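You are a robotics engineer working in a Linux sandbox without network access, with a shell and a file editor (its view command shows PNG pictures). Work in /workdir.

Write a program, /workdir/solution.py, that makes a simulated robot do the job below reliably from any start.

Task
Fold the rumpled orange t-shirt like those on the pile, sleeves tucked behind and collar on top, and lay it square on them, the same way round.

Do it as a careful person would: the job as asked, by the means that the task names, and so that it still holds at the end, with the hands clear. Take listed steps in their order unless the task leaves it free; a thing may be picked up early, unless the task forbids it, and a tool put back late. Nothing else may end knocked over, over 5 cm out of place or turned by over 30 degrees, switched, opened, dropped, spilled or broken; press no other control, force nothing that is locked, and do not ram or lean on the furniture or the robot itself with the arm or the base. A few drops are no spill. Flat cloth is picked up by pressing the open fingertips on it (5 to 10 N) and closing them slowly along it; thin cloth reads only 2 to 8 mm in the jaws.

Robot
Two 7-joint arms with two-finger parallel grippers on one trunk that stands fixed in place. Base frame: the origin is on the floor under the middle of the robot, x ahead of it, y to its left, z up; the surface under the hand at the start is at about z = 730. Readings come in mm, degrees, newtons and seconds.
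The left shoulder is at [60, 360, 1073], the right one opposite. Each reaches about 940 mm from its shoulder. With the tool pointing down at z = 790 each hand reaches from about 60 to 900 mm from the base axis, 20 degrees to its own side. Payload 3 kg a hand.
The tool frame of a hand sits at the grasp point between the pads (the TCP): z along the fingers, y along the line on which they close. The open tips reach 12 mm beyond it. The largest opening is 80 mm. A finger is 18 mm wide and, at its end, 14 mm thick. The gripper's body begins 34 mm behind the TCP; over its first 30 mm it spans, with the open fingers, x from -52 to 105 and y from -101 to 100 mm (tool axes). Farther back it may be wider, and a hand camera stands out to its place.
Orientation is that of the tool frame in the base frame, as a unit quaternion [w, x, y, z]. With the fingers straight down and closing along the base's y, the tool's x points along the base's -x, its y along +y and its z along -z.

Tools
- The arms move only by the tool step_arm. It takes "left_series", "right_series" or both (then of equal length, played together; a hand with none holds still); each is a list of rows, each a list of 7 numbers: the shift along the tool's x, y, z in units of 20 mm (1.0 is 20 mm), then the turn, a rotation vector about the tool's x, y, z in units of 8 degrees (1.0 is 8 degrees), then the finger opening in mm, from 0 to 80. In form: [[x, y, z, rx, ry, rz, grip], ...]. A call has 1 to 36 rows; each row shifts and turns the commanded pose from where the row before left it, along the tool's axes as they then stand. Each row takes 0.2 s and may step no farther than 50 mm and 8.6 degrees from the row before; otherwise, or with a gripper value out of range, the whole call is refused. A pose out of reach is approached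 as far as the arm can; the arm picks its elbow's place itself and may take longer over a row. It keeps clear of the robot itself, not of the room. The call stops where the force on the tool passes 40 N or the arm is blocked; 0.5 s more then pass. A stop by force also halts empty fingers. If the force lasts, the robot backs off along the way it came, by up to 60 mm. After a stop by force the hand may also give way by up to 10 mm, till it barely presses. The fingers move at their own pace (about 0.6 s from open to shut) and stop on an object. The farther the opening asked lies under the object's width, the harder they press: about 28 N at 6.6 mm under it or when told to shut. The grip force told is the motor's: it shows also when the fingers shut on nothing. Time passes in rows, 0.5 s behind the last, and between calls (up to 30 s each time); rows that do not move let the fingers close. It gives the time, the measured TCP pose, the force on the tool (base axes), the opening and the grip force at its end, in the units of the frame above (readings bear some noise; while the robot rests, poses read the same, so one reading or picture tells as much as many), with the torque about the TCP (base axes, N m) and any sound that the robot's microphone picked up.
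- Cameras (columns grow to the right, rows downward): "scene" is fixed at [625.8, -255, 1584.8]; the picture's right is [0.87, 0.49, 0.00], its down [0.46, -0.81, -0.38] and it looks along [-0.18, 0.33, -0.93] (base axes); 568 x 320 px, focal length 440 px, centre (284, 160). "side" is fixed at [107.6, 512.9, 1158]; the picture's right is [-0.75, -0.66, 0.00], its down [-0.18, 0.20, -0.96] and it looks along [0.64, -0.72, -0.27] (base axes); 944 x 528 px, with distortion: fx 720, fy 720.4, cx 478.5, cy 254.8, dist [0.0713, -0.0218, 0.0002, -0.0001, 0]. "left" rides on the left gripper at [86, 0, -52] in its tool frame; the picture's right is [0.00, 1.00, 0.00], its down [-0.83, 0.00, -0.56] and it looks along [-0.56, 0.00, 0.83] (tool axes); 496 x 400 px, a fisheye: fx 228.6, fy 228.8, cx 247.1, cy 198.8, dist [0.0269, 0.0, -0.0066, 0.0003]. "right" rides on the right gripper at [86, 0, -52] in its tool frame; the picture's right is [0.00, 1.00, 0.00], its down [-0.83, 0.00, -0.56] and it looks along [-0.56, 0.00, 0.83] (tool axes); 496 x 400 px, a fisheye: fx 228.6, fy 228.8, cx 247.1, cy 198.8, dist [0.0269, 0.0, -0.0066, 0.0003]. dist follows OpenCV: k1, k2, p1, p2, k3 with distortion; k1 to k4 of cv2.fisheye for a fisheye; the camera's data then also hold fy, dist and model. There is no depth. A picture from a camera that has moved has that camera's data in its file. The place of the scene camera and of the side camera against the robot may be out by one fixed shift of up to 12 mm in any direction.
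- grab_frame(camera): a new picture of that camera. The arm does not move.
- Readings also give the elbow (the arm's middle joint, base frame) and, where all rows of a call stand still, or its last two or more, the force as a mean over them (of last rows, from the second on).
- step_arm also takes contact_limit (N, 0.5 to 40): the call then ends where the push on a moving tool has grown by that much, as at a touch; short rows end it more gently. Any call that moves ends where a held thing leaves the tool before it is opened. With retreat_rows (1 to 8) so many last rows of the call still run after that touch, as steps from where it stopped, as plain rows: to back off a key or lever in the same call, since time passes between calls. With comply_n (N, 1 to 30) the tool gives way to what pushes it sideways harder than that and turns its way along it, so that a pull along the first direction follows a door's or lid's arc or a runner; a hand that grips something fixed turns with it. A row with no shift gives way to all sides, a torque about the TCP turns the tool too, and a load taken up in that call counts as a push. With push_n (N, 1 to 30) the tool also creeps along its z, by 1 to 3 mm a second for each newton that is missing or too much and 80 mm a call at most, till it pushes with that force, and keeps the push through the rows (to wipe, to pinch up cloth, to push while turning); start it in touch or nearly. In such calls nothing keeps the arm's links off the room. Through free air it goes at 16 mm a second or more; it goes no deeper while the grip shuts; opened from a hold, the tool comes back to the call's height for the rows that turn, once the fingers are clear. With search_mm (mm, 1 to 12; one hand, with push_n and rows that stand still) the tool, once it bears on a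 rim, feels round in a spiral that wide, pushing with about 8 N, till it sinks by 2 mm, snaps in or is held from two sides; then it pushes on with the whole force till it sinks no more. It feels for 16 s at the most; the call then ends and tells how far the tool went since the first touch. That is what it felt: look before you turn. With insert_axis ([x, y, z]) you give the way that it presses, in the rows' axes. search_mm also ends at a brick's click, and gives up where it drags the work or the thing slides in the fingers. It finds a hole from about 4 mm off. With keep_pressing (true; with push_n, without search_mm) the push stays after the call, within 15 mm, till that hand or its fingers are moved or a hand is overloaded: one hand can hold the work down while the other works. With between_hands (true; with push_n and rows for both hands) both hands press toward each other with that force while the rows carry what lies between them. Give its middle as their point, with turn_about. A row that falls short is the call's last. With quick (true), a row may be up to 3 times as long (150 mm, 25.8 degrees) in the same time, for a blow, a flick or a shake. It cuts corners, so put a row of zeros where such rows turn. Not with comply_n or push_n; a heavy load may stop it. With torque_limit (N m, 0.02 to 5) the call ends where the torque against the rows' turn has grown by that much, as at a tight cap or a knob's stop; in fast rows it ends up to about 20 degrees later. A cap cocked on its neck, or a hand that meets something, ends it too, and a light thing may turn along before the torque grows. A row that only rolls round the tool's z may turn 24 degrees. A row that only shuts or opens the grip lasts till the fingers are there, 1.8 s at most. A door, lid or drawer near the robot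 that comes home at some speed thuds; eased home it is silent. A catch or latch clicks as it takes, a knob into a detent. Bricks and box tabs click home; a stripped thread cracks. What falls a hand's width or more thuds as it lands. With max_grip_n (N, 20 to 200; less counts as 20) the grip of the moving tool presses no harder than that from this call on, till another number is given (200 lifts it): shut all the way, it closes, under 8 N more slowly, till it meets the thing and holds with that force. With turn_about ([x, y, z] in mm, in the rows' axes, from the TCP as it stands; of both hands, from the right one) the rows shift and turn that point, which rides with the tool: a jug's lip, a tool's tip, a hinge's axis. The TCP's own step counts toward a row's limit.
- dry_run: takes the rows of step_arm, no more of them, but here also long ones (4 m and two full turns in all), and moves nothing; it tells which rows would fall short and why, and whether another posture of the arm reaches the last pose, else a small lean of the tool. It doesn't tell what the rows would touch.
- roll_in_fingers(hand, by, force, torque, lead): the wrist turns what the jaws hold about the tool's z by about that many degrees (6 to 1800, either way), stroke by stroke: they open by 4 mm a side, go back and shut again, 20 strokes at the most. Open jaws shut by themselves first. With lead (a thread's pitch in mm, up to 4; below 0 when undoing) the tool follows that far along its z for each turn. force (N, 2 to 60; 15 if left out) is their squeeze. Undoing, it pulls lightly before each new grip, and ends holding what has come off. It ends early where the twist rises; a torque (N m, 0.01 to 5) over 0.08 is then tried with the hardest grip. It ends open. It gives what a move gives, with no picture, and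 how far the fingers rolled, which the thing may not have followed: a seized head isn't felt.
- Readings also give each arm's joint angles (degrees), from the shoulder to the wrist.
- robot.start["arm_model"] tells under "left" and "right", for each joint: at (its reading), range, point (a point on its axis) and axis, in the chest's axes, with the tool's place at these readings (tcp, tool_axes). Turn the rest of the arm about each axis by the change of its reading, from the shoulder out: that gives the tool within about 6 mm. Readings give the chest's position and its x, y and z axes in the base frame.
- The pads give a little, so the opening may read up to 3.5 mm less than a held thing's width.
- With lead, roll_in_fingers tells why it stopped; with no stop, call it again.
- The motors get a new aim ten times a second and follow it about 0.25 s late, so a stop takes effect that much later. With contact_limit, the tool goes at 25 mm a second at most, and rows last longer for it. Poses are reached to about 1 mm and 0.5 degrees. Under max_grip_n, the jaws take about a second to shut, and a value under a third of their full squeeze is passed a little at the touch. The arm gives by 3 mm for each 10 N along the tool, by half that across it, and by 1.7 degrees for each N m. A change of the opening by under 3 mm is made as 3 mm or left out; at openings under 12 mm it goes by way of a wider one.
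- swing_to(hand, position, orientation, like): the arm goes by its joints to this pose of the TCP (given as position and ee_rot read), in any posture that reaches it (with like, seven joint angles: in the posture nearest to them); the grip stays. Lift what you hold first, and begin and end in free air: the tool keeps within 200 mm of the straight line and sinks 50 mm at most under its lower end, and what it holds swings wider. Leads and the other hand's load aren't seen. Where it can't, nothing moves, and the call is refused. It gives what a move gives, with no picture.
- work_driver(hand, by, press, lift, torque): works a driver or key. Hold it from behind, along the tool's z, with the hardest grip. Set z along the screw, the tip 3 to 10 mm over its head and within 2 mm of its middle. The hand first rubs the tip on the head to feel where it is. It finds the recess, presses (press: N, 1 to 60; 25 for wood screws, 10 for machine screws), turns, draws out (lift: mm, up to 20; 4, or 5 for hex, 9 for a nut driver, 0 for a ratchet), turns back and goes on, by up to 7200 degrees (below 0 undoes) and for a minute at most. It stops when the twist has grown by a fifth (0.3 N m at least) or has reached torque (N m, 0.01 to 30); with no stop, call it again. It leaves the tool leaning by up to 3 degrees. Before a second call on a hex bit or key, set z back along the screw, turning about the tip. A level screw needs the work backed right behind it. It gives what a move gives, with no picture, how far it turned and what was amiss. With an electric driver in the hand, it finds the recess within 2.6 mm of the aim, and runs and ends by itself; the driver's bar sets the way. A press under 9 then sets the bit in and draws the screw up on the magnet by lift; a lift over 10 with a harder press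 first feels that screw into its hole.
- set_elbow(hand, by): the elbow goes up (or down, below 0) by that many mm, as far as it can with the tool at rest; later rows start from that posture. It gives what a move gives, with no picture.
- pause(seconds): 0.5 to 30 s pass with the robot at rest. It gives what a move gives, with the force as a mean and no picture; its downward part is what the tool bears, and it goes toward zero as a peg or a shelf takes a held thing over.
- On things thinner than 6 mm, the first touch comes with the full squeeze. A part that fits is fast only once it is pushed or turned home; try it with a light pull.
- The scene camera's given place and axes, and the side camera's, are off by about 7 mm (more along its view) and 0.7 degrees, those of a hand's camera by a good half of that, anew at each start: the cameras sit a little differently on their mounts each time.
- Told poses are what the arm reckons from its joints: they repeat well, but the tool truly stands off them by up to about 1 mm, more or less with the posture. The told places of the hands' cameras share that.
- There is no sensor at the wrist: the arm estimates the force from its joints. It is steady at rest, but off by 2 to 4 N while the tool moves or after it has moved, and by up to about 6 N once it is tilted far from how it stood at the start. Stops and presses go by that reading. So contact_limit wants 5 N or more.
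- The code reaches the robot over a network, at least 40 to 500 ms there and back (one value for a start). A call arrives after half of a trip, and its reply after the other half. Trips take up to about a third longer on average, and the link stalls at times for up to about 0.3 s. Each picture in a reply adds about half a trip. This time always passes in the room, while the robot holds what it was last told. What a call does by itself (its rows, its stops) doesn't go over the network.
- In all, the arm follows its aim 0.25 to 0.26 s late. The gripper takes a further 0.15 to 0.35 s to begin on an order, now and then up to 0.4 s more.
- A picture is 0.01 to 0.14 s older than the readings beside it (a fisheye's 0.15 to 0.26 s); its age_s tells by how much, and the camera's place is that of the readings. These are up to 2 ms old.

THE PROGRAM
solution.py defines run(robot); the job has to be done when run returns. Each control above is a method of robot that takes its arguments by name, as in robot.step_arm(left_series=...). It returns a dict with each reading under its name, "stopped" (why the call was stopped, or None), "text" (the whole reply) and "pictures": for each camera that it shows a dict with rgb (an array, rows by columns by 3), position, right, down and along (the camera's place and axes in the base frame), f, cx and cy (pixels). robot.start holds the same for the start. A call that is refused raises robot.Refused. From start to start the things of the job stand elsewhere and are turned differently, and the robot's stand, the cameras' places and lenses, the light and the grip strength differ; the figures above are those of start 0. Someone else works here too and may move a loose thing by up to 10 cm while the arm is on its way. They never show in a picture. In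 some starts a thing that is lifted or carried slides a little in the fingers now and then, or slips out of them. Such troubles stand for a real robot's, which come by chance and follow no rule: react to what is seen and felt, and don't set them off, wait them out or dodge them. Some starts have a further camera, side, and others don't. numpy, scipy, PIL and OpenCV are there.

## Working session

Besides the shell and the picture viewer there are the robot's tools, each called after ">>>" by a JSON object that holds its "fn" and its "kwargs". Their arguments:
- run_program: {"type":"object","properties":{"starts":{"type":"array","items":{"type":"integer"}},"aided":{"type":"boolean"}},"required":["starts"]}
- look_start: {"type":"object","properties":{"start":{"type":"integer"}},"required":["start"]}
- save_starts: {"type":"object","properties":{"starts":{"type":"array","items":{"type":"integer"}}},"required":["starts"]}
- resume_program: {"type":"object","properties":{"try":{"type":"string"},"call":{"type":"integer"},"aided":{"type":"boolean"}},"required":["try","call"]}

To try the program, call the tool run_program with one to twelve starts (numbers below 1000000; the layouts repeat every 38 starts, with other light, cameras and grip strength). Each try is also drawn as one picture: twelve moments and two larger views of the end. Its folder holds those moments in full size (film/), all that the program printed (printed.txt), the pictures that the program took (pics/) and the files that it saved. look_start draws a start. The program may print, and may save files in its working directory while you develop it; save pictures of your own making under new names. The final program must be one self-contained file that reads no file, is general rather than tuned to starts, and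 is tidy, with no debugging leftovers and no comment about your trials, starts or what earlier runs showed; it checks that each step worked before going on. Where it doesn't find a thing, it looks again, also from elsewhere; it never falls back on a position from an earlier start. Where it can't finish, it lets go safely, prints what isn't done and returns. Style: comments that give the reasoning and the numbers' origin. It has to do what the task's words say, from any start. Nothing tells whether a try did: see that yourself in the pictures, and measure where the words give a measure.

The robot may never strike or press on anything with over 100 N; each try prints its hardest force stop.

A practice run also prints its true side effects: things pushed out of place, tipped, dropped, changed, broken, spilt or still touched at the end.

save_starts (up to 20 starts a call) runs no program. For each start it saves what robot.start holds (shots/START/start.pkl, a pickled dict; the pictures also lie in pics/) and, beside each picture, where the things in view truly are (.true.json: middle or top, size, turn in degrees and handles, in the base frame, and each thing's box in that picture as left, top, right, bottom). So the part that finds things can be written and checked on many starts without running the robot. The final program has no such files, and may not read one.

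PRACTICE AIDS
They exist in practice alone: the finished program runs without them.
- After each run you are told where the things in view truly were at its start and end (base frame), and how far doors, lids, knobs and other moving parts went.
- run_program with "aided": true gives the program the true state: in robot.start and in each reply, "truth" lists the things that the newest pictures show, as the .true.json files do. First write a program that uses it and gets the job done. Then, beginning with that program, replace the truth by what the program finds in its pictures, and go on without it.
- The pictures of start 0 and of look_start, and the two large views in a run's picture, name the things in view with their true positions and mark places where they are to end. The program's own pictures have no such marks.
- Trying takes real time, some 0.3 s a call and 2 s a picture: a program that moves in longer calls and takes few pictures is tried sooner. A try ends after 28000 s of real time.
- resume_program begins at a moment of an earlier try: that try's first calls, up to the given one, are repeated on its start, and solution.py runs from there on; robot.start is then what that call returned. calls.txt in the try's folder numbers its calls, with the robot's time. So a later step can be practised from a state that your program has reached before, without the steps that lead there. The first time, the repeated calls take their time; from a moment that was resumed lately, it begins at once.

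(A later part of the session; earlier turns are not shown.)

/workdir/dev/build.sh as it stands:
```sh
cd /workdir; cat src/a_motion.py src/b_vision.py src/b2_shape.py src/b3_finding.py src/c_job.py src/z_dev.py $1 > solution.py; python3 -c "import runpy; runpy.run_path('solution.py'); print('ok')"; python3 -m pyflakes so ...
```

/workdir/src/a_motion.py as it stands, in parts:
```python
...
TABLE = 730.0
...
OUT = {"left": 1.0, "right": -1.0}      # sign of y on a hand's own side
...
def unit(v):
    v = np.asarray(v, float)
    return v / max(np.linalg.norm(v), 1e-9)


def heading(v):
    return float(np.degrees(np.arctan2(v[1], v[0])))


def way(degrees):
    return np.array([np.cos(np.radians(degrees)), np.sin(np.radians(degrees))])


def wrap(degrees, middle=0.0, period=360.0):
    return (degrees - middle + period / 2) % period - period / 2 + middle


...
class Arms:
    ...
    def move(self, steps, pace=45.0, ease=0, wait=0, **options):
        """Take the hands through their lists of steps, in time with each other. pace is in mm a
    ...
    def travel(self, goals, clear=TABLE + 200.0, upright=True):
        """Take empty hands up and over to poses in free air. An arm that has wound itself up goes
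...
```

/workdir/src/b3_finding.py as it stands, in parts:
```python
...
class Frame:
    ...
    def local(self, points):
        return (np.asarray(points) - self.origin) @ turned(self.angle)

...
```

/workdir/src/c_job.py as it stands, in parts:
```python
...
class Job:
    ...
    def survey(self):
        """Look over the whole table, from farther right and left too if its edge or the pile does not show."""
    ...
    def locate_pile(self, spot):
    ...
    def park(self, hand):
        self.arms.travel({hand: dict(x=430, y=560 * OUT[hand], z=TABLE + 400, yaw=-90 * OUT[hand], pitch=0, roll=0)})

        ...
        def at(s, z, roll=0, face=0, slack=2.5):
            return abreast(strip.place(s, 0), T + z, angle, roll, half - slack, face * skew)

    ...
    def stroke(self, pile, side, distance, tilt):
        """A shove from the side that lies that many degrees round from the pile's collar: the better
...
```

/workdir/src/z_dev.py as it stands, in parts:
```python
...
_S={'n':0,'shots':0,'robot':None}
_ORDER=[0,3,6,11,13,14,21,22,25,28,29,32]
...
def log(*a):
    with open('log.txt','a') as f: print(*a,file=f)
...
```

View /workdir/view/b.jpg

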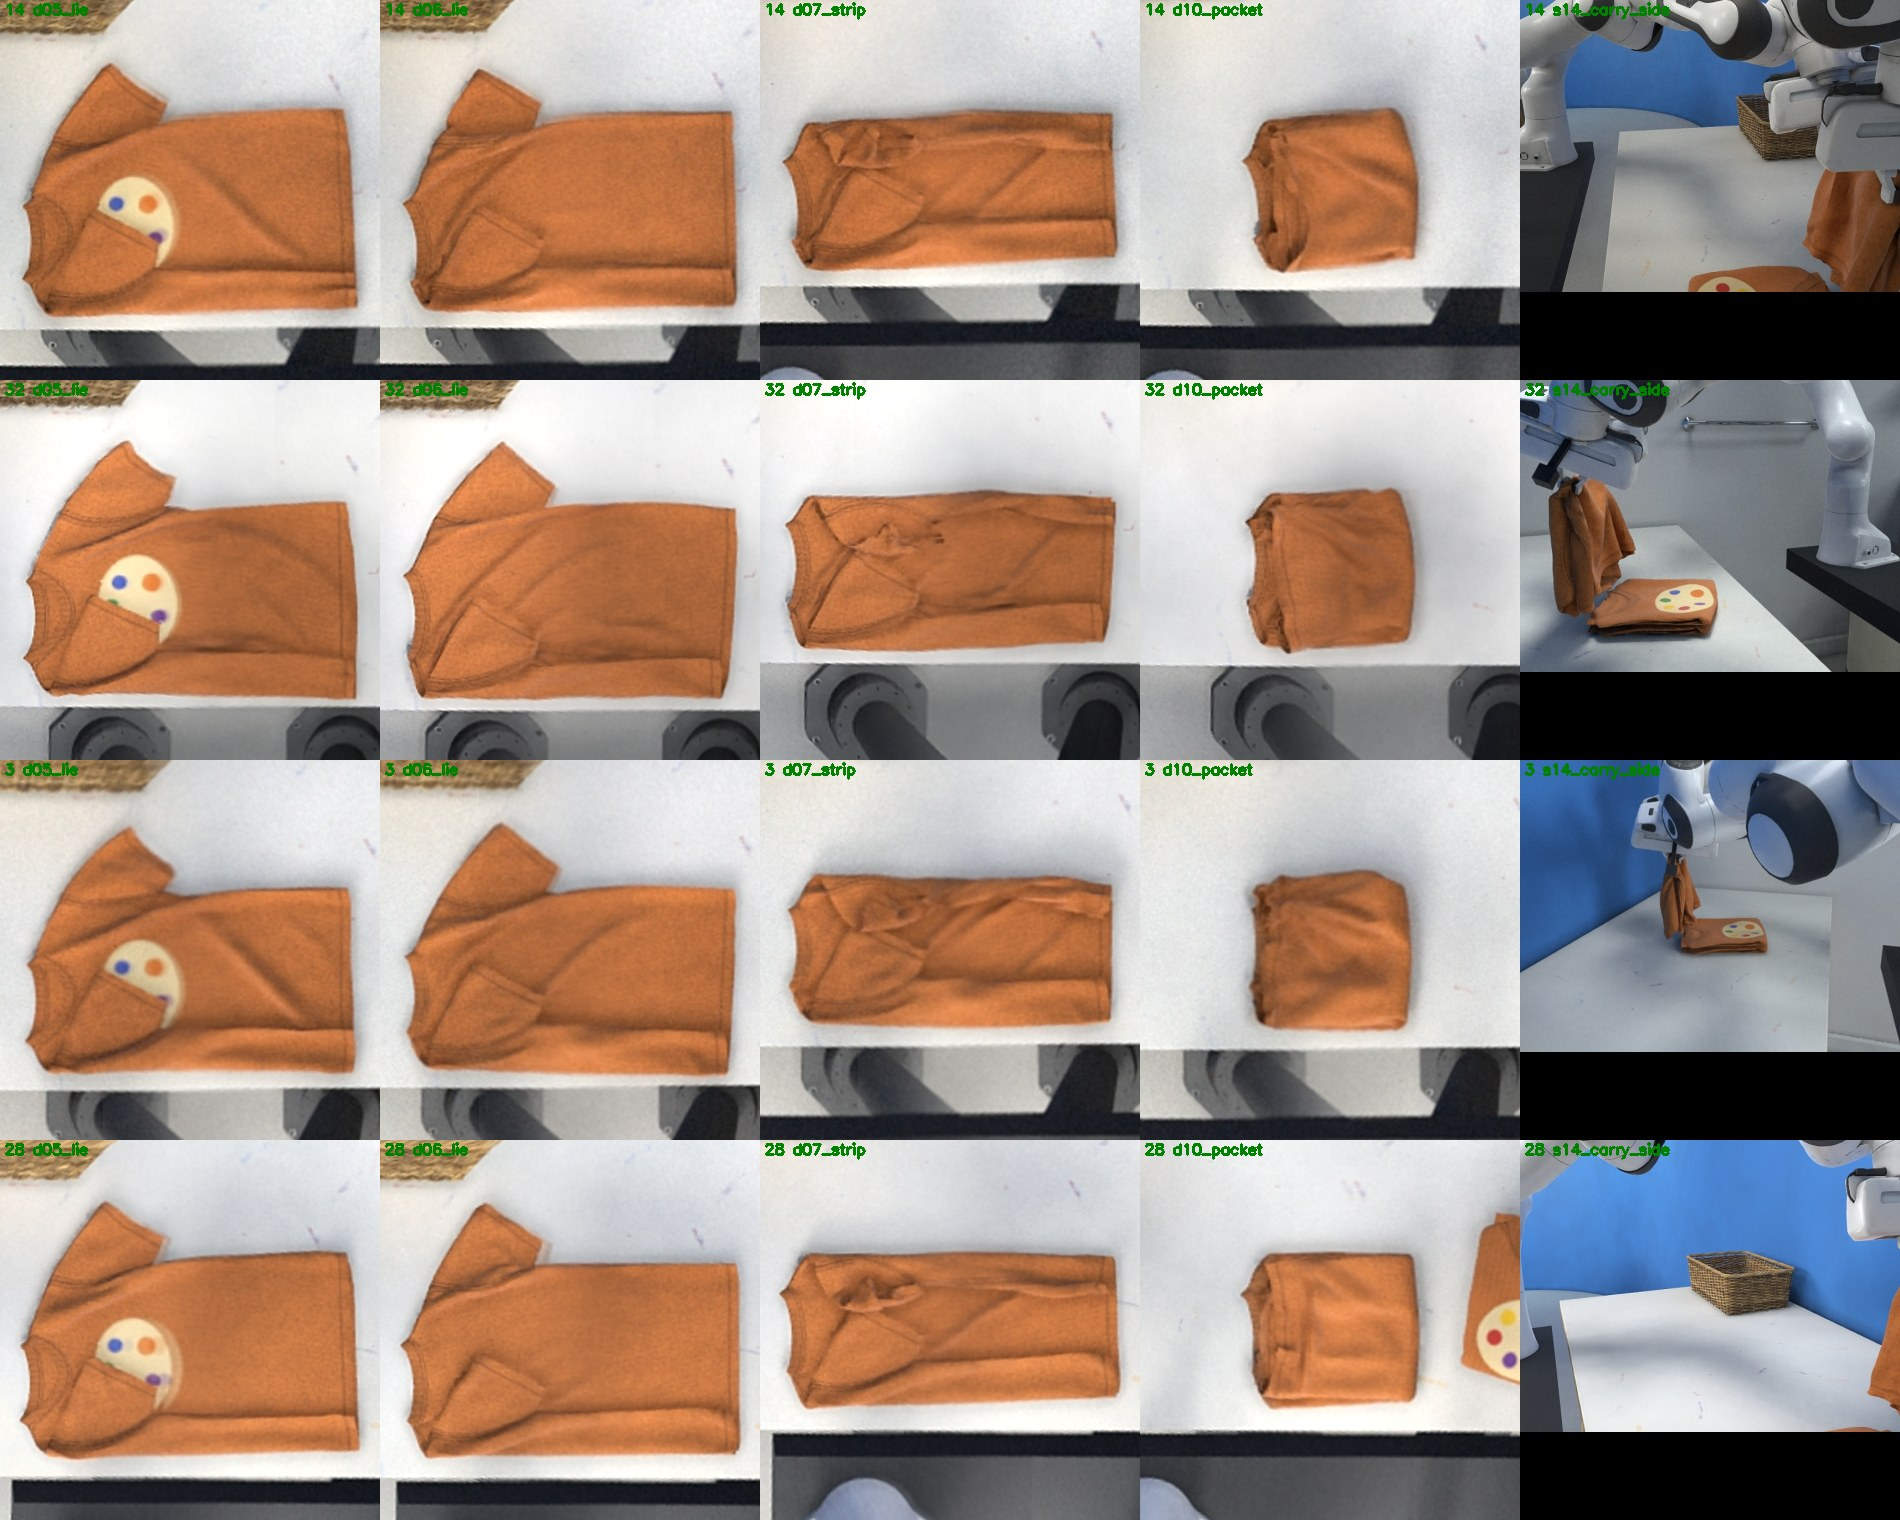

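View /workdir/view/a.jpg

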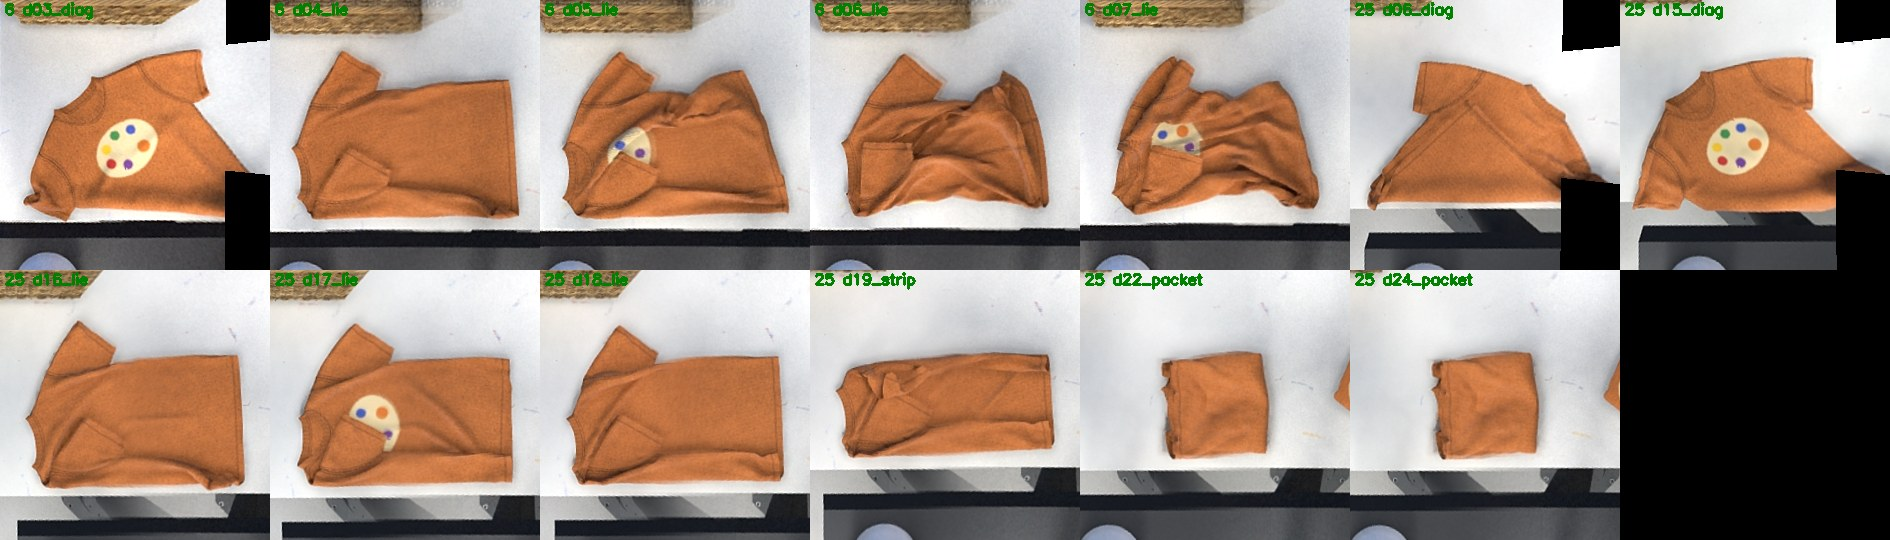

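```bash
cd /workdir && python3 - <<'E'
import cv2,glob,numpy as np,re
ims=[]
for s in (0,3,11,13,14,21,22,25,28,29,32):
    f=glob.glob(f'runs/023_start{s}/s*_carry_side.jpg')
    if not f: continue
    im=cv2.imread(f[0]); hsv=cv2.cvtColor(im,cv2.COLOR_BGR2HSV); m=(hsv[...,0]<15)&(hsv[...,1]>140)&(hsv[...,2]>60)
    ys,xs=np.nonzero(m); cx,cy=int(np.median(xs)),int(np.median(ys)); 
    p=cv2.copyMakeBorder(im,200,200,200,200,0); o=p[cy+200-190:cy+200+150,cx+200-160:cx+200+160]; o=cv2.resize(o,None,fx=1.5,fy=1.5)
    cv2.putText(o,str(s),(5,25),0,.9,(0,255,0),2); ims.append(o)
while len(ims)%4: ims.append(ims[0]*0)
cv2.imwrite('view/a.jpg',np.vstack([np.hstack(ims[i:i+4]) for i in range(0,len(ims),4)]))
E
for s in 0 3 11 13 14 21 22 25 28 29 32; do echo -n "$s "; awk '/^variant/{f=1} /^stack/{f=0} f' runs/023_start$s/log.txt | grep -E '^(variant|pinched|PERF)' | tr -d "'" | tr '\n' ' ' | cut -c1-200; echo; awk '/^variant/{f=1} /^stack/{f=0} f' runs/023_start$s/log.txt | grep -A1 pinched | tail -1 | sed 's/ q\[[-0-9,]*\]//g' | cut -c20-; done
```

```text
0 variant carry 66 free 191 skew -3 brush 0 PERFORM carry 34 {(0.5, 0.5): inf} pinched {left: 11.2, right: 8.6} 

] step 36  | l [722,-204,1003] F[-2,0,-2] w9.6 | r [728,-360,1006] F[1,1,2] w7.3 
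3 variant carry 66 free 170 skew -2 brush 1 PERFORM carry 19 {(0.5, 0.5): inf} pinched {left: 9.2, right: 8.0} 

] step 36  | l [678,-306,984] F[1,-3,0] w8.4 | r [729,-455,984] F[-2,0,2] w7.4 
11 variant carry 66 free 175 skew -1 brush 1 PERFORM carry 19 {(0.5, 0.5): inf} pinched {left: 8.2, right: 7.7} 

] step 32  | l [810,-92,990] F[0,0,2] w7.5 | r [744,-235,988] F[1,0,-2] w6.0 
13 variant carry 66 free 167 skew -2 brush 0 PERFORM carry 34 {(0.5, 0.5): inf} pinched {left: 10.2, right: 9.6} 

] step 36  | l [686,-268,979] F[-1,1,0] w9.3 | r [741,-413,980] F[0,1,0] w9.0 
14 variant carry 66 free 180 skew 0 brush 1 PERFORM carry 19 {(0.5, 0.5): inf} pinched {left: 10.4, right: 8.6} 

] step 35  | l [626,-306,994] F[1,2,-1] w9.5 | r [618,-460,996] F[2,-1,1] w8.1 
21 variant carry 52 free 193 skew -2 brush 0 PERFORM carry 34 {(0.5, 0.5): inf} pinched {left: 8.0, right: 4.6} 

] step 36  | l [797,-109,1005] F[-2,-2,3] w7.1 | r [852,-257,1006] F[-2,-2,0] w3.8 
22 variant carry 52 free 193 skew -4 brush 1 PERFORM carry 19 {(0.5, 0.5): inf} pinched {left: 7.9, right: 5.0} 

] step 34  | l [770,-160,1006] F[0,-1,0] w7.2 | r [705,-302,1005] F[1,-1,-2] w4.7 
25 variant carry 52 free 184 skew 4 brush 0 PERFORM carry 34 {(0.5, 0.5): inf} pinched {left: 8.1, right: 7.6} 

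] step 32  | l [609,-266,997] F[0,2,1] w7.8 | r [534,-402,997] F[0,2,0] w7.3 
28 variant carry 52 free 203 skew 0 brush 1 PERFORM carry 19 {(0.5, 0.5): inf} pinched {left: 7.3, right: 7.3} 

] step 33  | l [623,-235,1016] F[-1,0,0] w6.7 | r [617,-391,1015] F[0,1,0] w6.7 
29 variant carry 52 free 196 skew 2 brush 0 PERFORM carry 34 {(0.5, 0.5): inf} pinched {left: 8.0, right: 6.9} 

] step 36  | l [699,-254,1008] F[0,1,1] w7.3 | r [687,-409,1010] F[-1,2,-1] w6.7 
32 variant carry 52 free 193 skew 0 brush 1 PERFORM carry 19 {(0.5, 0.5): inf} pinched {left: 8.4, right: 7.5} 

] step 33  | l [762,-157,1007] F[-1,2,-1] w7.0 | r [711,-305,1005] F[1,-1,0] w6.7 
```

View /workdir/view/a.jpg

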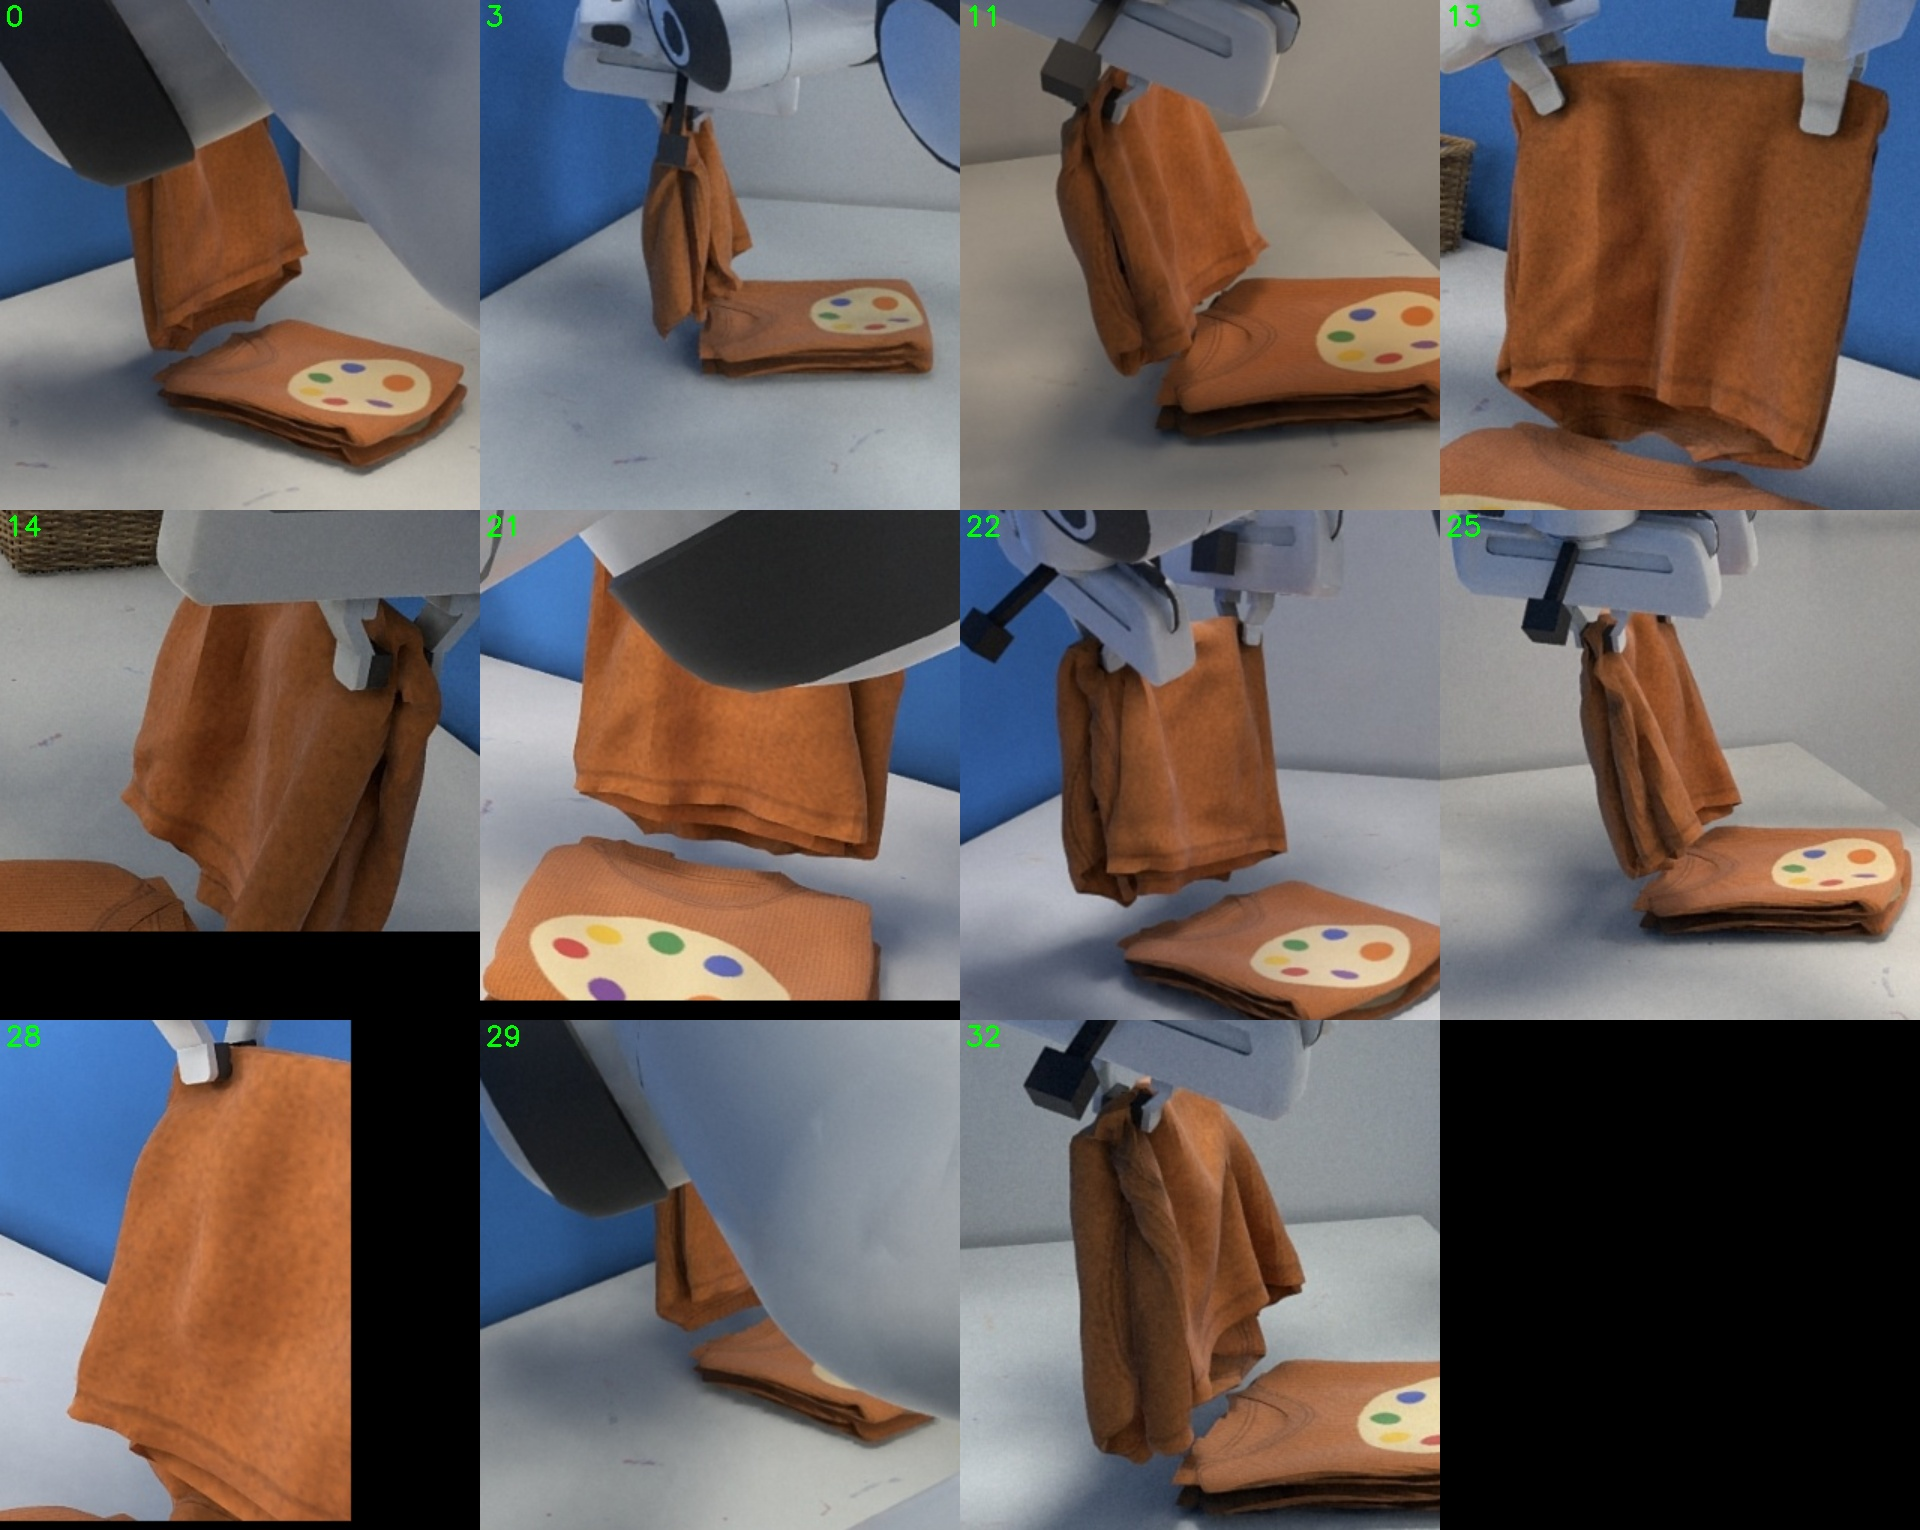

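```bash
cd /workdir && cat > dev/x_push2.py <<'E'
_VAR=[(17,0,20,12),(17,.05,20,12),(17,.10,20,12),(17,0,20,5),(19.5,0,20,12),(16,.03,10,12),(17,.05,0,12),(24,0,0,12),(24,0,20,12)]
def _shove(self,side,distance,z,rise,tilt,pace):
    arms=self.arms
    hand,lack,(first,last),after=self.stroke(self.pile,side,distance,tilt)
    if hand=='left' or lack>25: return None
    push=unit(last-first)[:2]; yaw=wrap(heading(push),-45*OUT[hand],180); touch=first[:2]+25*push
    arms.travel({hand:dict(xy=first[:2],z=TABLE+150,yaw=yaw,pitch=tilt*np.sign(way(yaw)@push),roll=0,grip=80)},TABLE+150)
    arms.move({hand:[dict(z=TABLE+z)]},pace=14,ease=1)
    ok=True
    try: arms.move({hand:[dict(xy=touch),dict(xy=last[:2],z=TABLE+z+rise*distance)]},pace=pace,ease=1)
    except Trouble: ok=False
    got=(arms.at(hand)[:2]-touch)@push
    arms.move({hand:[dict(xy=arms.at(hand)[:2]-20*push),dict(z=TABLE+150)]})
    old=self.pile
    self.locate_pile(old.origin+got*push)
    d=self.pile.origin-old.origin
    log('RESULT',(z,rise,tilt,pace),side,'ok' if ok else 'STOP','hand',round(got),'pile',round(d@push),'aside',round(d@way(heading(push)+90)),'turn',round(self.pile.angle-old.angle,1))
def _work(self):
    self.survey(); self.park('left'); k=_ORDER.index(_S['n'])
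    for i in range(4):
        v=_VAR[(4*k+i)%len(_VAR)]
        for side,d in ((90,100),(-90,100),(180,70),(0,70)):
            _shove(self,side,d,*v)
Job.work=_work
E
sed -i 's/^_ORDER=.*/_ORDER=[0,3,5,9,14,15,16,17,20,31,34,37]/' src/z_dev.py && sh dev/build.sh dev/x_push2.py
```

```text
ok
```

>>> {"fn": "run_program", "kwargs": {"starts": [0,3,5,9,14,15,16,17,20,31,34,37], "aided": true}}

```text
start 0: the program ran to its end; ended at 143 s after 61 calls; force stops 2, the hardest at 40 N; side effects: shirt pile was pushed out of place; picture: runs/024_start0/film.png
truly, at the start (base frame, mm): orange t-shirt middle [641.0, -54.0, 756.0], its own corners (two of the hem, then the upper outer ends) [[585.0, -73.0, 736.0], [614.0, -28.0, 732.0], [649.0, -88.0, 731.0], [650.0, 91.0, 737.0]], the middle of its top edge [684.0, -19.0, 732.0], 20% lying open; folded orange t-shirt middle [686.0, -355.0, 761.0], turned -89.0 degrees; folded orange t-shirt middle [684.0, -363.0, 740.0], turned -92.0 degrees
truly, at the end (base frame, mm): orange t-shirt middle [641.0, -54.0, 756.0], its own corners (two of the hem, then the upper outer ends) [[585.0, -73.0, 736.0], [614.0, -28.0, 732.0], [649.0, -88.0, 731.0], [650.0, 91.0, 737.0]], the middle of its top edge [684.0, -19.0, 732.0], 20% lying open; folded orange t-shirt middle [923.0, -429.0, 761.0], turned -90.0 degrees; folded orange t-shirt middle [931.0, -428.0, 740.0], turned -91.0 degrees
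The shirt lies folded on the pile.

start 3: the program ran to its end; ended at 213 s after 103 calls; force stops 2, the hardest at 40 N; side effects: shirt pile was pushed out of place; picture: runs/024_start3/film.png
truly, at the start (base frame, mm): orange t-shirt middle [551.0, -83.0, 756.0], its own corners (two of the hem, then the upper outer ends) [[493.0, -95.0, 736.0], [528.0, -54.0, 732.0], [554.0, -117.0, 731.0], [578.0, 61.0, 737.0]], the middle of its top edge [598.0, -53.0, 732.0], 20% lying open; folded orange t-shirt middle [583.0, -421.0, 761.0], turned -72.0 degrees; folded orange t-shirt middle [585.0, -422.0, 740.0], turned -74.0 degrees; wash basket middle [845.0, 360.0, 795.0], turned -90.0 degrees
truly, at the end (base frame, mm): orange t-shirt middle [551.0, -83.0, 756.0], its own corners (two of the hem, then the upper outer ends) [[493.0, -95.0, 736.0], [528.0, -54.0, 732.0], [554.0, -117.0, 731.0], [578.0, 61.0, 737.0]], the middle of its top edge [598.0, -53.0, 732.0], 20% lying open; folded orange t-shirt middle [561.0, -356.0, 761.0], turned -65.0 degrees; folded orange t-shirt middle [569.0, -361.0, 740.0], turned -66.0 degrees
The shirt lies folded on the pile.

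start 5: the program ran to its end; ended at 213 s after 99 calls; force stops 4, the hardest at 40 N; side effects: none; picture: runs/024_start5/film.png
truly, at the start (base frame, mm): orange t-shirt middle [621.0, -206.0, 756.0], its own corners (two of the hem, then the upper outer ends) [[569.0, -237.0, 736.0], [589.0, -187.0, 732.0], [635.0, -238.0, 731.0], [599.0, -62.0, 737.0]], the middle of its top edge [655.0, -163.0, 732.0], 20% lying open; folded orange t-shirt middle [625.0, -501.0, 761.0], turned -85.0 degrees; folded orange t-shirt middle [628.0, -506.0, 740.0], turned -88.0 degrees
truly, at the end (base frame, mm): orange t-shirt middle [628.0, -314.0, 751.0], its own corners (two of the hem, then the upper outer ends) [[574.0, -347.0, 737.0], [596.0, -295.0, 732.0], [648.0, -325.0, 731.0], [575.0, -171.0, 735.0]], the middle of its top edge [672.0, -263.0, 732.0], 22% lying open; folded orange t-shirt middle [632.0, -494.0, 761.0], turned -93.0 degrees; folded orange t-shirt middle [635.0, -505.0, 740.0], turned -93.0 degrees
The shirt lies folded on the pile.

start 9: the program ran to its end; ended at 149 s after 61 calls; force stops 2, the hardest at 43 N; side effects: shirt pile was pushed out of place; picture: runs/024_start9/film.png
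truly, at the start (base frame, mm): orange t-shirt middle [545.0, 66.0, 756.0], its own corners (two of the hem, then the upper outer ends) [[488.0, 49.0, 736.0], [519.0, 93.0, 732.0], [551.0, 32.0, 731.0], [558.0, 212.0, 737.0]], the middle of its top edge [589.0, 101.0, 732.0], 21% lying open; folded orange t-shirt middle [682.0, -355.0, 761.0], turned -95.0 degrees; folded orange t-shirt middle [679.0, -369.0, 740.0], turned -98.0 degrees
truly, at the end (base frame, mm): orange t-shirt middle [545.0, 66.0, 756.0], its own corners (two of the hem, then the upper outer ends) [[488.0, 49.0, 736.0], [519.0, 93.0, 732.0], [551.0, 32.0, 731.0], [558.0, 212.0, 737.0]], the middle of its top edge [589.0, 101.0, 732.0], 21% lying open; folded orange t-shirt middle [918.0, -369.0, 761.0], turned -76.0 degrees; folded orange t-shirt middle [925.0, -367.0, 740.0], turned -76.0 degrees
The shirt lies folded on the pile.

start 14: the program ran to its end; ended at 178 s after 91 calls; force stops 5, the hardest at 40 N; side effects: shirt pile was pushed out of place; shirt pile is still touched; picture: runs/024_start14/film.png
truly, at the start (base frame, mm): orange t-shirt middle [551.0, -117.0, 756.0], its own corners (two of the hem, then the upper outer ends) [[496.0, -138.0, 736.0], [524.0, -92.0, 732.0], [560.0, -151.0, 731.0], [555.0, 29.0, 737.0]], the middle of its top edge [593.0, -80.0, 732.0], 20% lying open; folded orange t-shirt middle [490.0, -420.0, 761.0], turned -98.0 degrees; folded orange t-shirt middle [486.0, -435.0, 740.0], turned -101.0 degrees; wash basket middle [795.0, 410.0, 795.0], turned -90.0 degrees
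truly, at the end (base frame, mm): orange t-shirt middle [551.0, -117.0, 756.0], its own corners (two of the hem, then the upper outer ends) [[496.0, -138.0, 736.0], [524.0, -92.0, 732.0], [560.0, -151.0, 731.0], [555.0, 29.0, 737.0]], the middle of its top edge [593.0, -80.0, 732.0], 20% lying open; folded orange t-shirt middle [258.0, -454.0, 761.0], turned -103.0 degrees; folded orange t-shirt middle [281.0, -460.0, 709.0], turned -107.0 degrees
The shirt lies folded on the pile.

start 15: the program ran to its end; ended at 159 s after 73 calls; force stops 0; side effects: shirt pile was pushed out of place; picture: runs/024_start15/film.png
truly, at the start (base frame, mm): orange t-shirt middle [598.0, -35.0, 756.0], its own corners (two of the hem, then the upper outer ends) [[538.0, -35.0, 736.0], [581.0, -2.0, 732.0], [594.0, -70.0, 731.0], [655.0, 99.0, 737.0]], the middle of its top edge [650.0, -16.0, 732.0], 20% lying open; folded orange t-shirt middle [576.0, -468.0, 761.0], turned -76.0 degrees; folded orange t-shirt middle [578.0, -469.0, 740.0], turned -78.0 degrees
truly, at the end (base frame, mm): orange t-shirt middle [598.0, -35.0, 756.0], its own corners (two of the hem, then the upper outer ends) [[538.0, -35.0, 736.0], [581.0, -2.0, 732.0], [594.0, -70.0, 731.0], [655.0, 99.0, 737.0]], the middle of its top edge [650.0, -16.0, 732.0], 20% lying open; folded orange t-shirt middle [885.0, -519.0, 761.0], turned -84.0 degrees; folded orange t-shirt middle [891.0, -518.0, 740.0], turned -84.0 degrees
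The shirt lies folded on the pile.

start 16: the program ran to its end; ended at 239 s after 104 calls; force stops 5, the hardest at 40 N; side effects: none; picture: runs/024_start16/film.png
truly, at the start (base frame, mm): orange t-shirt middle [721.0, -154.0, 756.0], its own corners (two of the hem, then the upper outer ends) [[661.0, -153.0, 736.0], [704.0, -121.0, 732.0], [716.0, -189.0, 731.0], [779.0, -20.0, 737.0]], the middle of its top edge [773.0, -136.0, 732.0], 20% lying open; folded orange t-shirt middle [568.0, -424.0, 761.0], turned -89.0 degrees; folded orange t-shirt middle [566.0, -433.0, 740.0], turned -92.0 degrees
truly, at the end (base frame, mm): orange t-shirt middle [721.0, -154.0, 756.0], its own corners (two of the hem, then the upper outer ends) [[661.0, -153.0, 736.0], [704.0, -121.0, 732.0], [716.0, -189.0, 731.0], [779.0, -20.0, 737.0]], the middle of its top edge [773.0, -136.0, 732.0], 20% lying open; folded orange t-shirt middle [543.0, -448.0, 761.0], turned -86.0 degrees; folded orange t-shirt middle [554.0, -449.0, 740.0], turned -86.0 degrees
The shirt lies folded on the pile.

start 17: the program ran to its end; ended at 158 s after 65 calls; force stops 3, the hardest at 43 N; side effects: shirt pile was pushed out of place; picture: runs/024_start17/film.png
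truly, at the start (base frame, mm): orange t-shirt middle [437.0, -80.0, 756.0], its own corners (two of the hem, then the upper outer ends) [[379.0, -92.0, 736.0], [413.0, -51.0, 732.0], [441.0, -114.0, 731.0], [463.0, 64.0, 737.0]], the middle of its top edge [484.0, -50.0, 732.0], 20% lying open; folded orange t-shirt middle [405.0, -424.0, 761.0], turned -69.0 degrees; wash basket middle [745.0, 460.0, 795.0], turned -90.0 degrees; folded orange t-shirt middle [407.0, -428.0, 740.0], turned -72.0 degrees
truly, at the end (base frame, mm): orange t-shirt middle [437.0, -80.0, 756.0], its own corners (two of the hem, then the upper outer ends) [[379.0, -92.0, 736.0], [413.0, -51.0, 732.0], [441.0, -114.0, 731.0], [463.0, 64.0, 737.0]], the middle of its top edge [484.0, -50.0, 732.0], 20% lying open; folded orange t-shirt middle [289.0, -370.0, 766.0], turned -92.0 degrees; folded orange t-shirt middle [287.0, -362.0, 742.0], turned -85.0 degrees
The shirt lies folded on the pile.

start 20: the program ran to its end; ended at 143 s after 73 calls; force stops 3, the hardest at 40 N; side effects: shirt pile was pushed out of place; picture: runs/024_start20/film.png
truly, at the start (base frame, mm): orange t-shirt middle [610.0, 20.0, 756.0], its own corners (two of the hem, then the upper outer ends) [[551.0, 11.0, 736.0], [588.0, 50.0, 732.0], [611.0, -15.0, 731.0], [645.0, 162.0, 737.0]], the middle of its top edge [658.0, 47.0, 732.0], 20% lying open; folded orange t-shirt middle [638.0, -348.0, 761.0], turned -93.0 degrees; folded orange t-shirt middle [636.0, -359.0, 740.0], turned -95.0 degrees
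truly, at the end (base frame, mm): orange t-shirt middle [610.0, 20.0, 756.0], its own corners (two of the hem, then the upper outer ends) [[551.0, 11.0, 736.0], [588.0, 50.0, 732.0], [611.0, -15.0, 731.0], [645.0, 162.0, 737.0]], the middle of its top edge [658.0, 47.0, 732.0], 20% lying open; folded orange t-shirt middle [850.0, -316.0, 761.0], turned -95.0 degrees; folded orange t-shirt middle [851.0, -326.0, 740.0], turned -94.0 degrees
The shirt lies folded on the pile.

start 31: the program ran to its end; ended at 128 s after 61 calls; force stops 2, the hardest at 40 N; side effects: shirt pile was pushed out of place; picture: runs/024_start31/film.png
truly, at the start (base frame, mm): orange t-shirt middle [586.0, 31.0, 756.0], its own corners (two of the hem, then the upper outer ends) [[534.0, 0.0, 736.0], [554.0, 50.0, 732.0], [600.0, -1.0, 731.0], [565.0, 175.0, 737.0]], the middle of its top edge [620.0, 74.0, 732.0], 20% lying open; folded orange t-shirt middle [631.0, -445.0, 761.0], turned -97.0 degrees; folded orange t-shirt middle [628.0, -459.0, 740.0], turned -100.0 degrees
truly, at the end (base frame, mm): orange t-shirt middle [586.0, 31.0, 756.0], its own corners (two of the hem, then the upper outer ends) [[534.0, 0.0, 736.0], [554.0, 50.0, 732.0], [600.0, -1.0, 731.0], [565.0, 175.0, 737.0]], the middle of its top edge [620.0, 74.0, 732.0], 20% lying open; folded orange t-shirt middle [928.0, -563.0, 761.0], turned -91.0 degrees; folded orange t-shirt middle [932.0, -564.0, 740.0], turned -91.0 degrees
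The shirt lies folded on the pile.

start 34: the program ran to its end; ended at 215 s after 103 calls; force stops 1, the hardest at 40 N; side effects: shirt pile was pushed out of place; picture: runs/024_start34/film.png
truly, at the start (base frame, mm): orange t-shirt middle [625.0, -2.0, 756.0], its own corners (two of the hem, then the upper outer ends) [[567.0, -15.0, 736.0], [601.0, 27.0, 732.0], [629.0, -36.0, 731.0], [649.0, 142.0, 737.0]], the middle of its top edge [671.0, 29.0, 732.0], 20% lying open; folded orange t-shirt middle [592.0, -444.0, 761.0], turned -71.0 degrees; folded orange t-shirt middle [595.0, -446.0, 740.0], turned -74.0 degrees
truly, at the end (base frame, mm): orange t-shirt middle [625.0, -2.0, 756.0], its own corners (two of the hem, then the upper outer ends) [[567.0, -15.0, 736.0], [601.0, 27.0, 732.0], [629.0, -36.0, 731.0], [649.0, 142.0, 737.0]], the middle of its top edge [671.0, 29.0, 732.0], 20% lying open; folded orange t-shirt middle [567.0, -365.0, 761.0], turned -73.0 degrees; folded orange t-shirt middle [576.0, -364.0, 740.0], turned -73.0 degrees
The shirt lies folded on the pile.

start 37: the program ran to its end; ended at 182 s after 80 calls; force stops 4, the hardest at 40 N; side effects: shirt pile was pushed out of place; picture: runs/024_start37/film.png
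truly, at the start (base frame, mm): orange t-shirt middle [596.0, -75.0, 756.0], its own corners (two of the hem, then the upper outer ends) [[537.0, -76.0, 736.0], [579.0, -42.0, 732.0], [593.0, -110.0, 731.0], [649.0, 61.0, 737.0]], the middle of its top edge [648.0, -55.0, 732.0], 20% lying open; folded orange t-shirt middle [647.0, -403.0, 761.0], turned -82.0 degrees; folded orange t-shirt middle [649.0, -405.0, 740.0], turned -84.0 degrees
truly, at the end (base frame, mm): orange t-shirt middle [596.0, -76.0, 756.0], its own corners (two of the hem, then the upper outer ends) [[537.0, -76.0, 736.0], [579.0, -42.0, 732.0], [593.0, -110.0, 731.0], [649.0, 61.0, 737.0]], the middle of its top edge [648.0, -55.0, 732.0], 20% lying open; folded orange t-shirt middle [874.0, -413.0, 761.0], turned -96.0 degrees; folded orange t-shirt middle [875.0, -427.0, 740.0], turned -94.0 degrees
The shirt lies folded on the pile.
```

```bash
cd /workdir; python3 - <<'E'
import glob,re,collections
R=collections.defaultdict(list)
for f in sorted(glob.glob('runs/024_start*/log.txt')):
    for l in open(f):
        m=re.match(r'RESULT (\(.*\)) (-?\d+) (\w+) hand (-?\d+) pile (-?\d+) aside (-?\d+) turn (\S+)',l)
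        if m: R[m[1],int(m[2])].append(('' if m[3]=='ok' else '!')+f"{int(m[5])-int(m[4])}/{round(float(m[7]))}"+('' if m[3]=='ok' else f'@{m[4]}'))
for k in sorted(R): print(k,*R[k])
E
```

```text
('(16, 0.03, 10, 12)', -90) -5/2 -1/4 5/2
('(16, 0.03, 10, 12)', 0) -6/-1 -7/-2
('(16, 0.03, 10, 12)', 90) -2/-4 -5/-5 -9/-4 -13/-5 -12/-4
('(16, 0.03, 10, 12)', 180) 1/-4 4/3 1/3 2/3 -1/3
('(17, 0, 20, 12)', -90) !-5/4@80 !-1/3@61 !-2/4@67 -1/4 !0/1@46 5/3
('(17, 0, 20, 12)', 0) -2/-1 -2/0 -3/-2
('(17, 0, 20, 12)', 90) -9/-3 -9/-4 -8/-4 -8/-2 -10/-6 -13/-5
('(17, 0, 20, 12)', 180) -3/4 -5/3 10/4 4/1 -6/3
('(17, 0, 20, 5)', -90) -6/2 !14/-1@61 -1/5
('(17, 0, 20, 5)', 0) -42/-18
('(17, 0, 20, 5)', 90) -5/-5 -15/-2
('(17, 0, 20, 5)', 180) !-21/-8@46 2/1 -6/-24 1/4
('(17, 0.05, 0, 12)', -90) -3/3 -5/2 0/3 5/2
('(17, 0.05, 0, 12)', 0) -4/0 -2/-2 -3/-2
('(17, 0.05, 0, 12)', 90) 0/-3 -1/-5 -4/-5 -11/-5
('(17, 0.05, 0, 12)', 180) 1/3 !0/2@55 0/2 1/2 !-5/0@8
('(17, 0.05, 20, 12)', -90) -6/3 !-1/4@49 2/4 !-2/4@43 !-6/1@52 !2/3@49
('(17, 0.05, 20, 12)', 0) -24/-1 -14/-1 0/-2
('(17, 0.05, 20, 12)', 90) -8/-4 -10/-3 -15/-4 -8/-4 -9/-6 -10/-5
('(17, 0.05, 20, 12)', 180) -2/2 6/2 0/0 -6/4
('(17, 0.1, 20, 12)', -90) -9/2 3/2 -3/1 6/10
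('(17, 0.1, 20, 12)', 0) -14/-1
('(17, 0.1, 20, 12)', 90) -8/-4 -2/-4 !-15/-4@53 !-5/-4@84 -8/-5 -7/-11
('(17, 0.1, 20, 12)', 180) -7/-3 2/1 5/2 2/1 1/-3
('(19.5, 0, 20, 12)', -90) -9/2 -1/4 4/5 !1/4@87
('(19.5, 0, 20, 12)', 0) !-45/0@40 -8/-1 -9/-1
('(19.5, 0, 20, 12)', 90) -5/-5 -9/-3 -14/-3 -12/-3
('(19.5, 0, 20, 12)', 180) 2/0 3/4 2/5 1/4
('(24, 0, 0, 12)', -90) 1/3 !-3/4@76 -1/2 1/4 6/2
('(24, 0, 0, 12)', 0) -3/-1 -4/-1 -1/0 -2/-2
('(24, 0, 0, 12)', 90) -3/-4 -2/-4 -2/-6 !-5/-5@64 -10/-5
('(24, 0, 0, 12)', 180) !2/3@30 -1/2 1/1 !1/3@57 !1/3@47
('(24, 0, 20, 12)', -90) !-4/2@44 !-7/2@55 !-4/2@48 -5/0 !1/2@65
('(24, 0, 20, 12)', 0) -7/-3 -7/-2 -6/-2
('(24, 0, 20, 12)', 90) !-7/-3@55 !-4/-3@33 !-6/-4@26 !-12/-3@47
('(24, 0, 20, 12)', 180) !-3/2@54 !0/1@7 !1/0@22 !-2/0@10
```

```bash
cd /workdir && cat > dev/x_push2.py <<'E'
_VAR=[(16,.03,10,0),(16,.03,15,0),(15.5,0,15,0),(17,0,20,1),(14.5,0,0,0),(15,.02,5,0),(18.5,0,15,0),(16,0,20,0)]
_BIAS={90:-4,-90:3,180:2.5,0:-1.5}
def _shove(self,side,distance,z,rise,tilt,flip):
    arms=self.arms
    hand,lack,(first,last),after=self.stroke(self.pile,side,distance,tilt)
    if hand=='left' or lack>25: return None
    push=unit(last-first)[:2]; yaw=wrap(heading(push),-45*OUT[hand],180); touch=first[:2]+25*push
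    if flip and side==-90: yaw-=180
    fix=np.clip(self.home.angle-self.pile.angle,-5,5)
    arms.travel({hand:dict(xy=first[:2],z=TABLE+150,yaw=yaw-_BIAS[side]+fix,pitch=tilt*np.sign(way(yaw)@push),roll=0,grip=80)},TABLE+150)
    arms.move({hand:[dict(z=TABLE+z)]},pace=14,ease=1)
    stops=0
    for k in range(4):
        try:
            arms.move({hand:[dict(xy=last[:2],z=TABLE+z+rise*distance)]},pace=12,ease=1); break
        except Trouble:
            stops+=1; arms.move({hand:[dict(xy=arms.at(hand)[:2]-12*push),dict(z=TABLE+z)]},pace=12)
    got=(arms.at(hand)[:2]-touch)@push
    arms.move({hand:[dict(xy=arms.at(hand)[:2]-20*push),dict(z=TABLE+150)]})
    old=self.pile
    self.locate_pile(old.origin+got*push)
    d=self.pile.origin-old.origin
    log('RESULT',(z,rise,tilt,flip),side,stops,'hand',round(got),'pile',round(d@push),'aside',round(d@way(heading(push)+90)),'turn',round(self.pile.angle-old.angle-fix,1))
    return True
def _work(self):
    self.survey(); self.park('left'); k=_ORDER.index(_S['n']); self.locate_pile(self.pile.origin); self.home=self.pile
    for i in range(6):
        v=_VAR[(6*k+i)%len(_VAR)]
        _shove(self,90,100,*v); _shove(self,-90,max(self.pile.local(self.home.origin)[1],40),*v)
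        if _shove(self,0,60,*v): _shove(self,180,max(self.pile.local(self.home.origin)[0],40),*v)
    self.home=None
Job.work=_work
E
sed -i 's/^_ORDER=.*/_ORDER=[3,14,15,16,18,23,24,29,31,34,37,20]/' src/z_dev.py && sh dev/build.sh dev/x_push2.py
```

```text
ok
```

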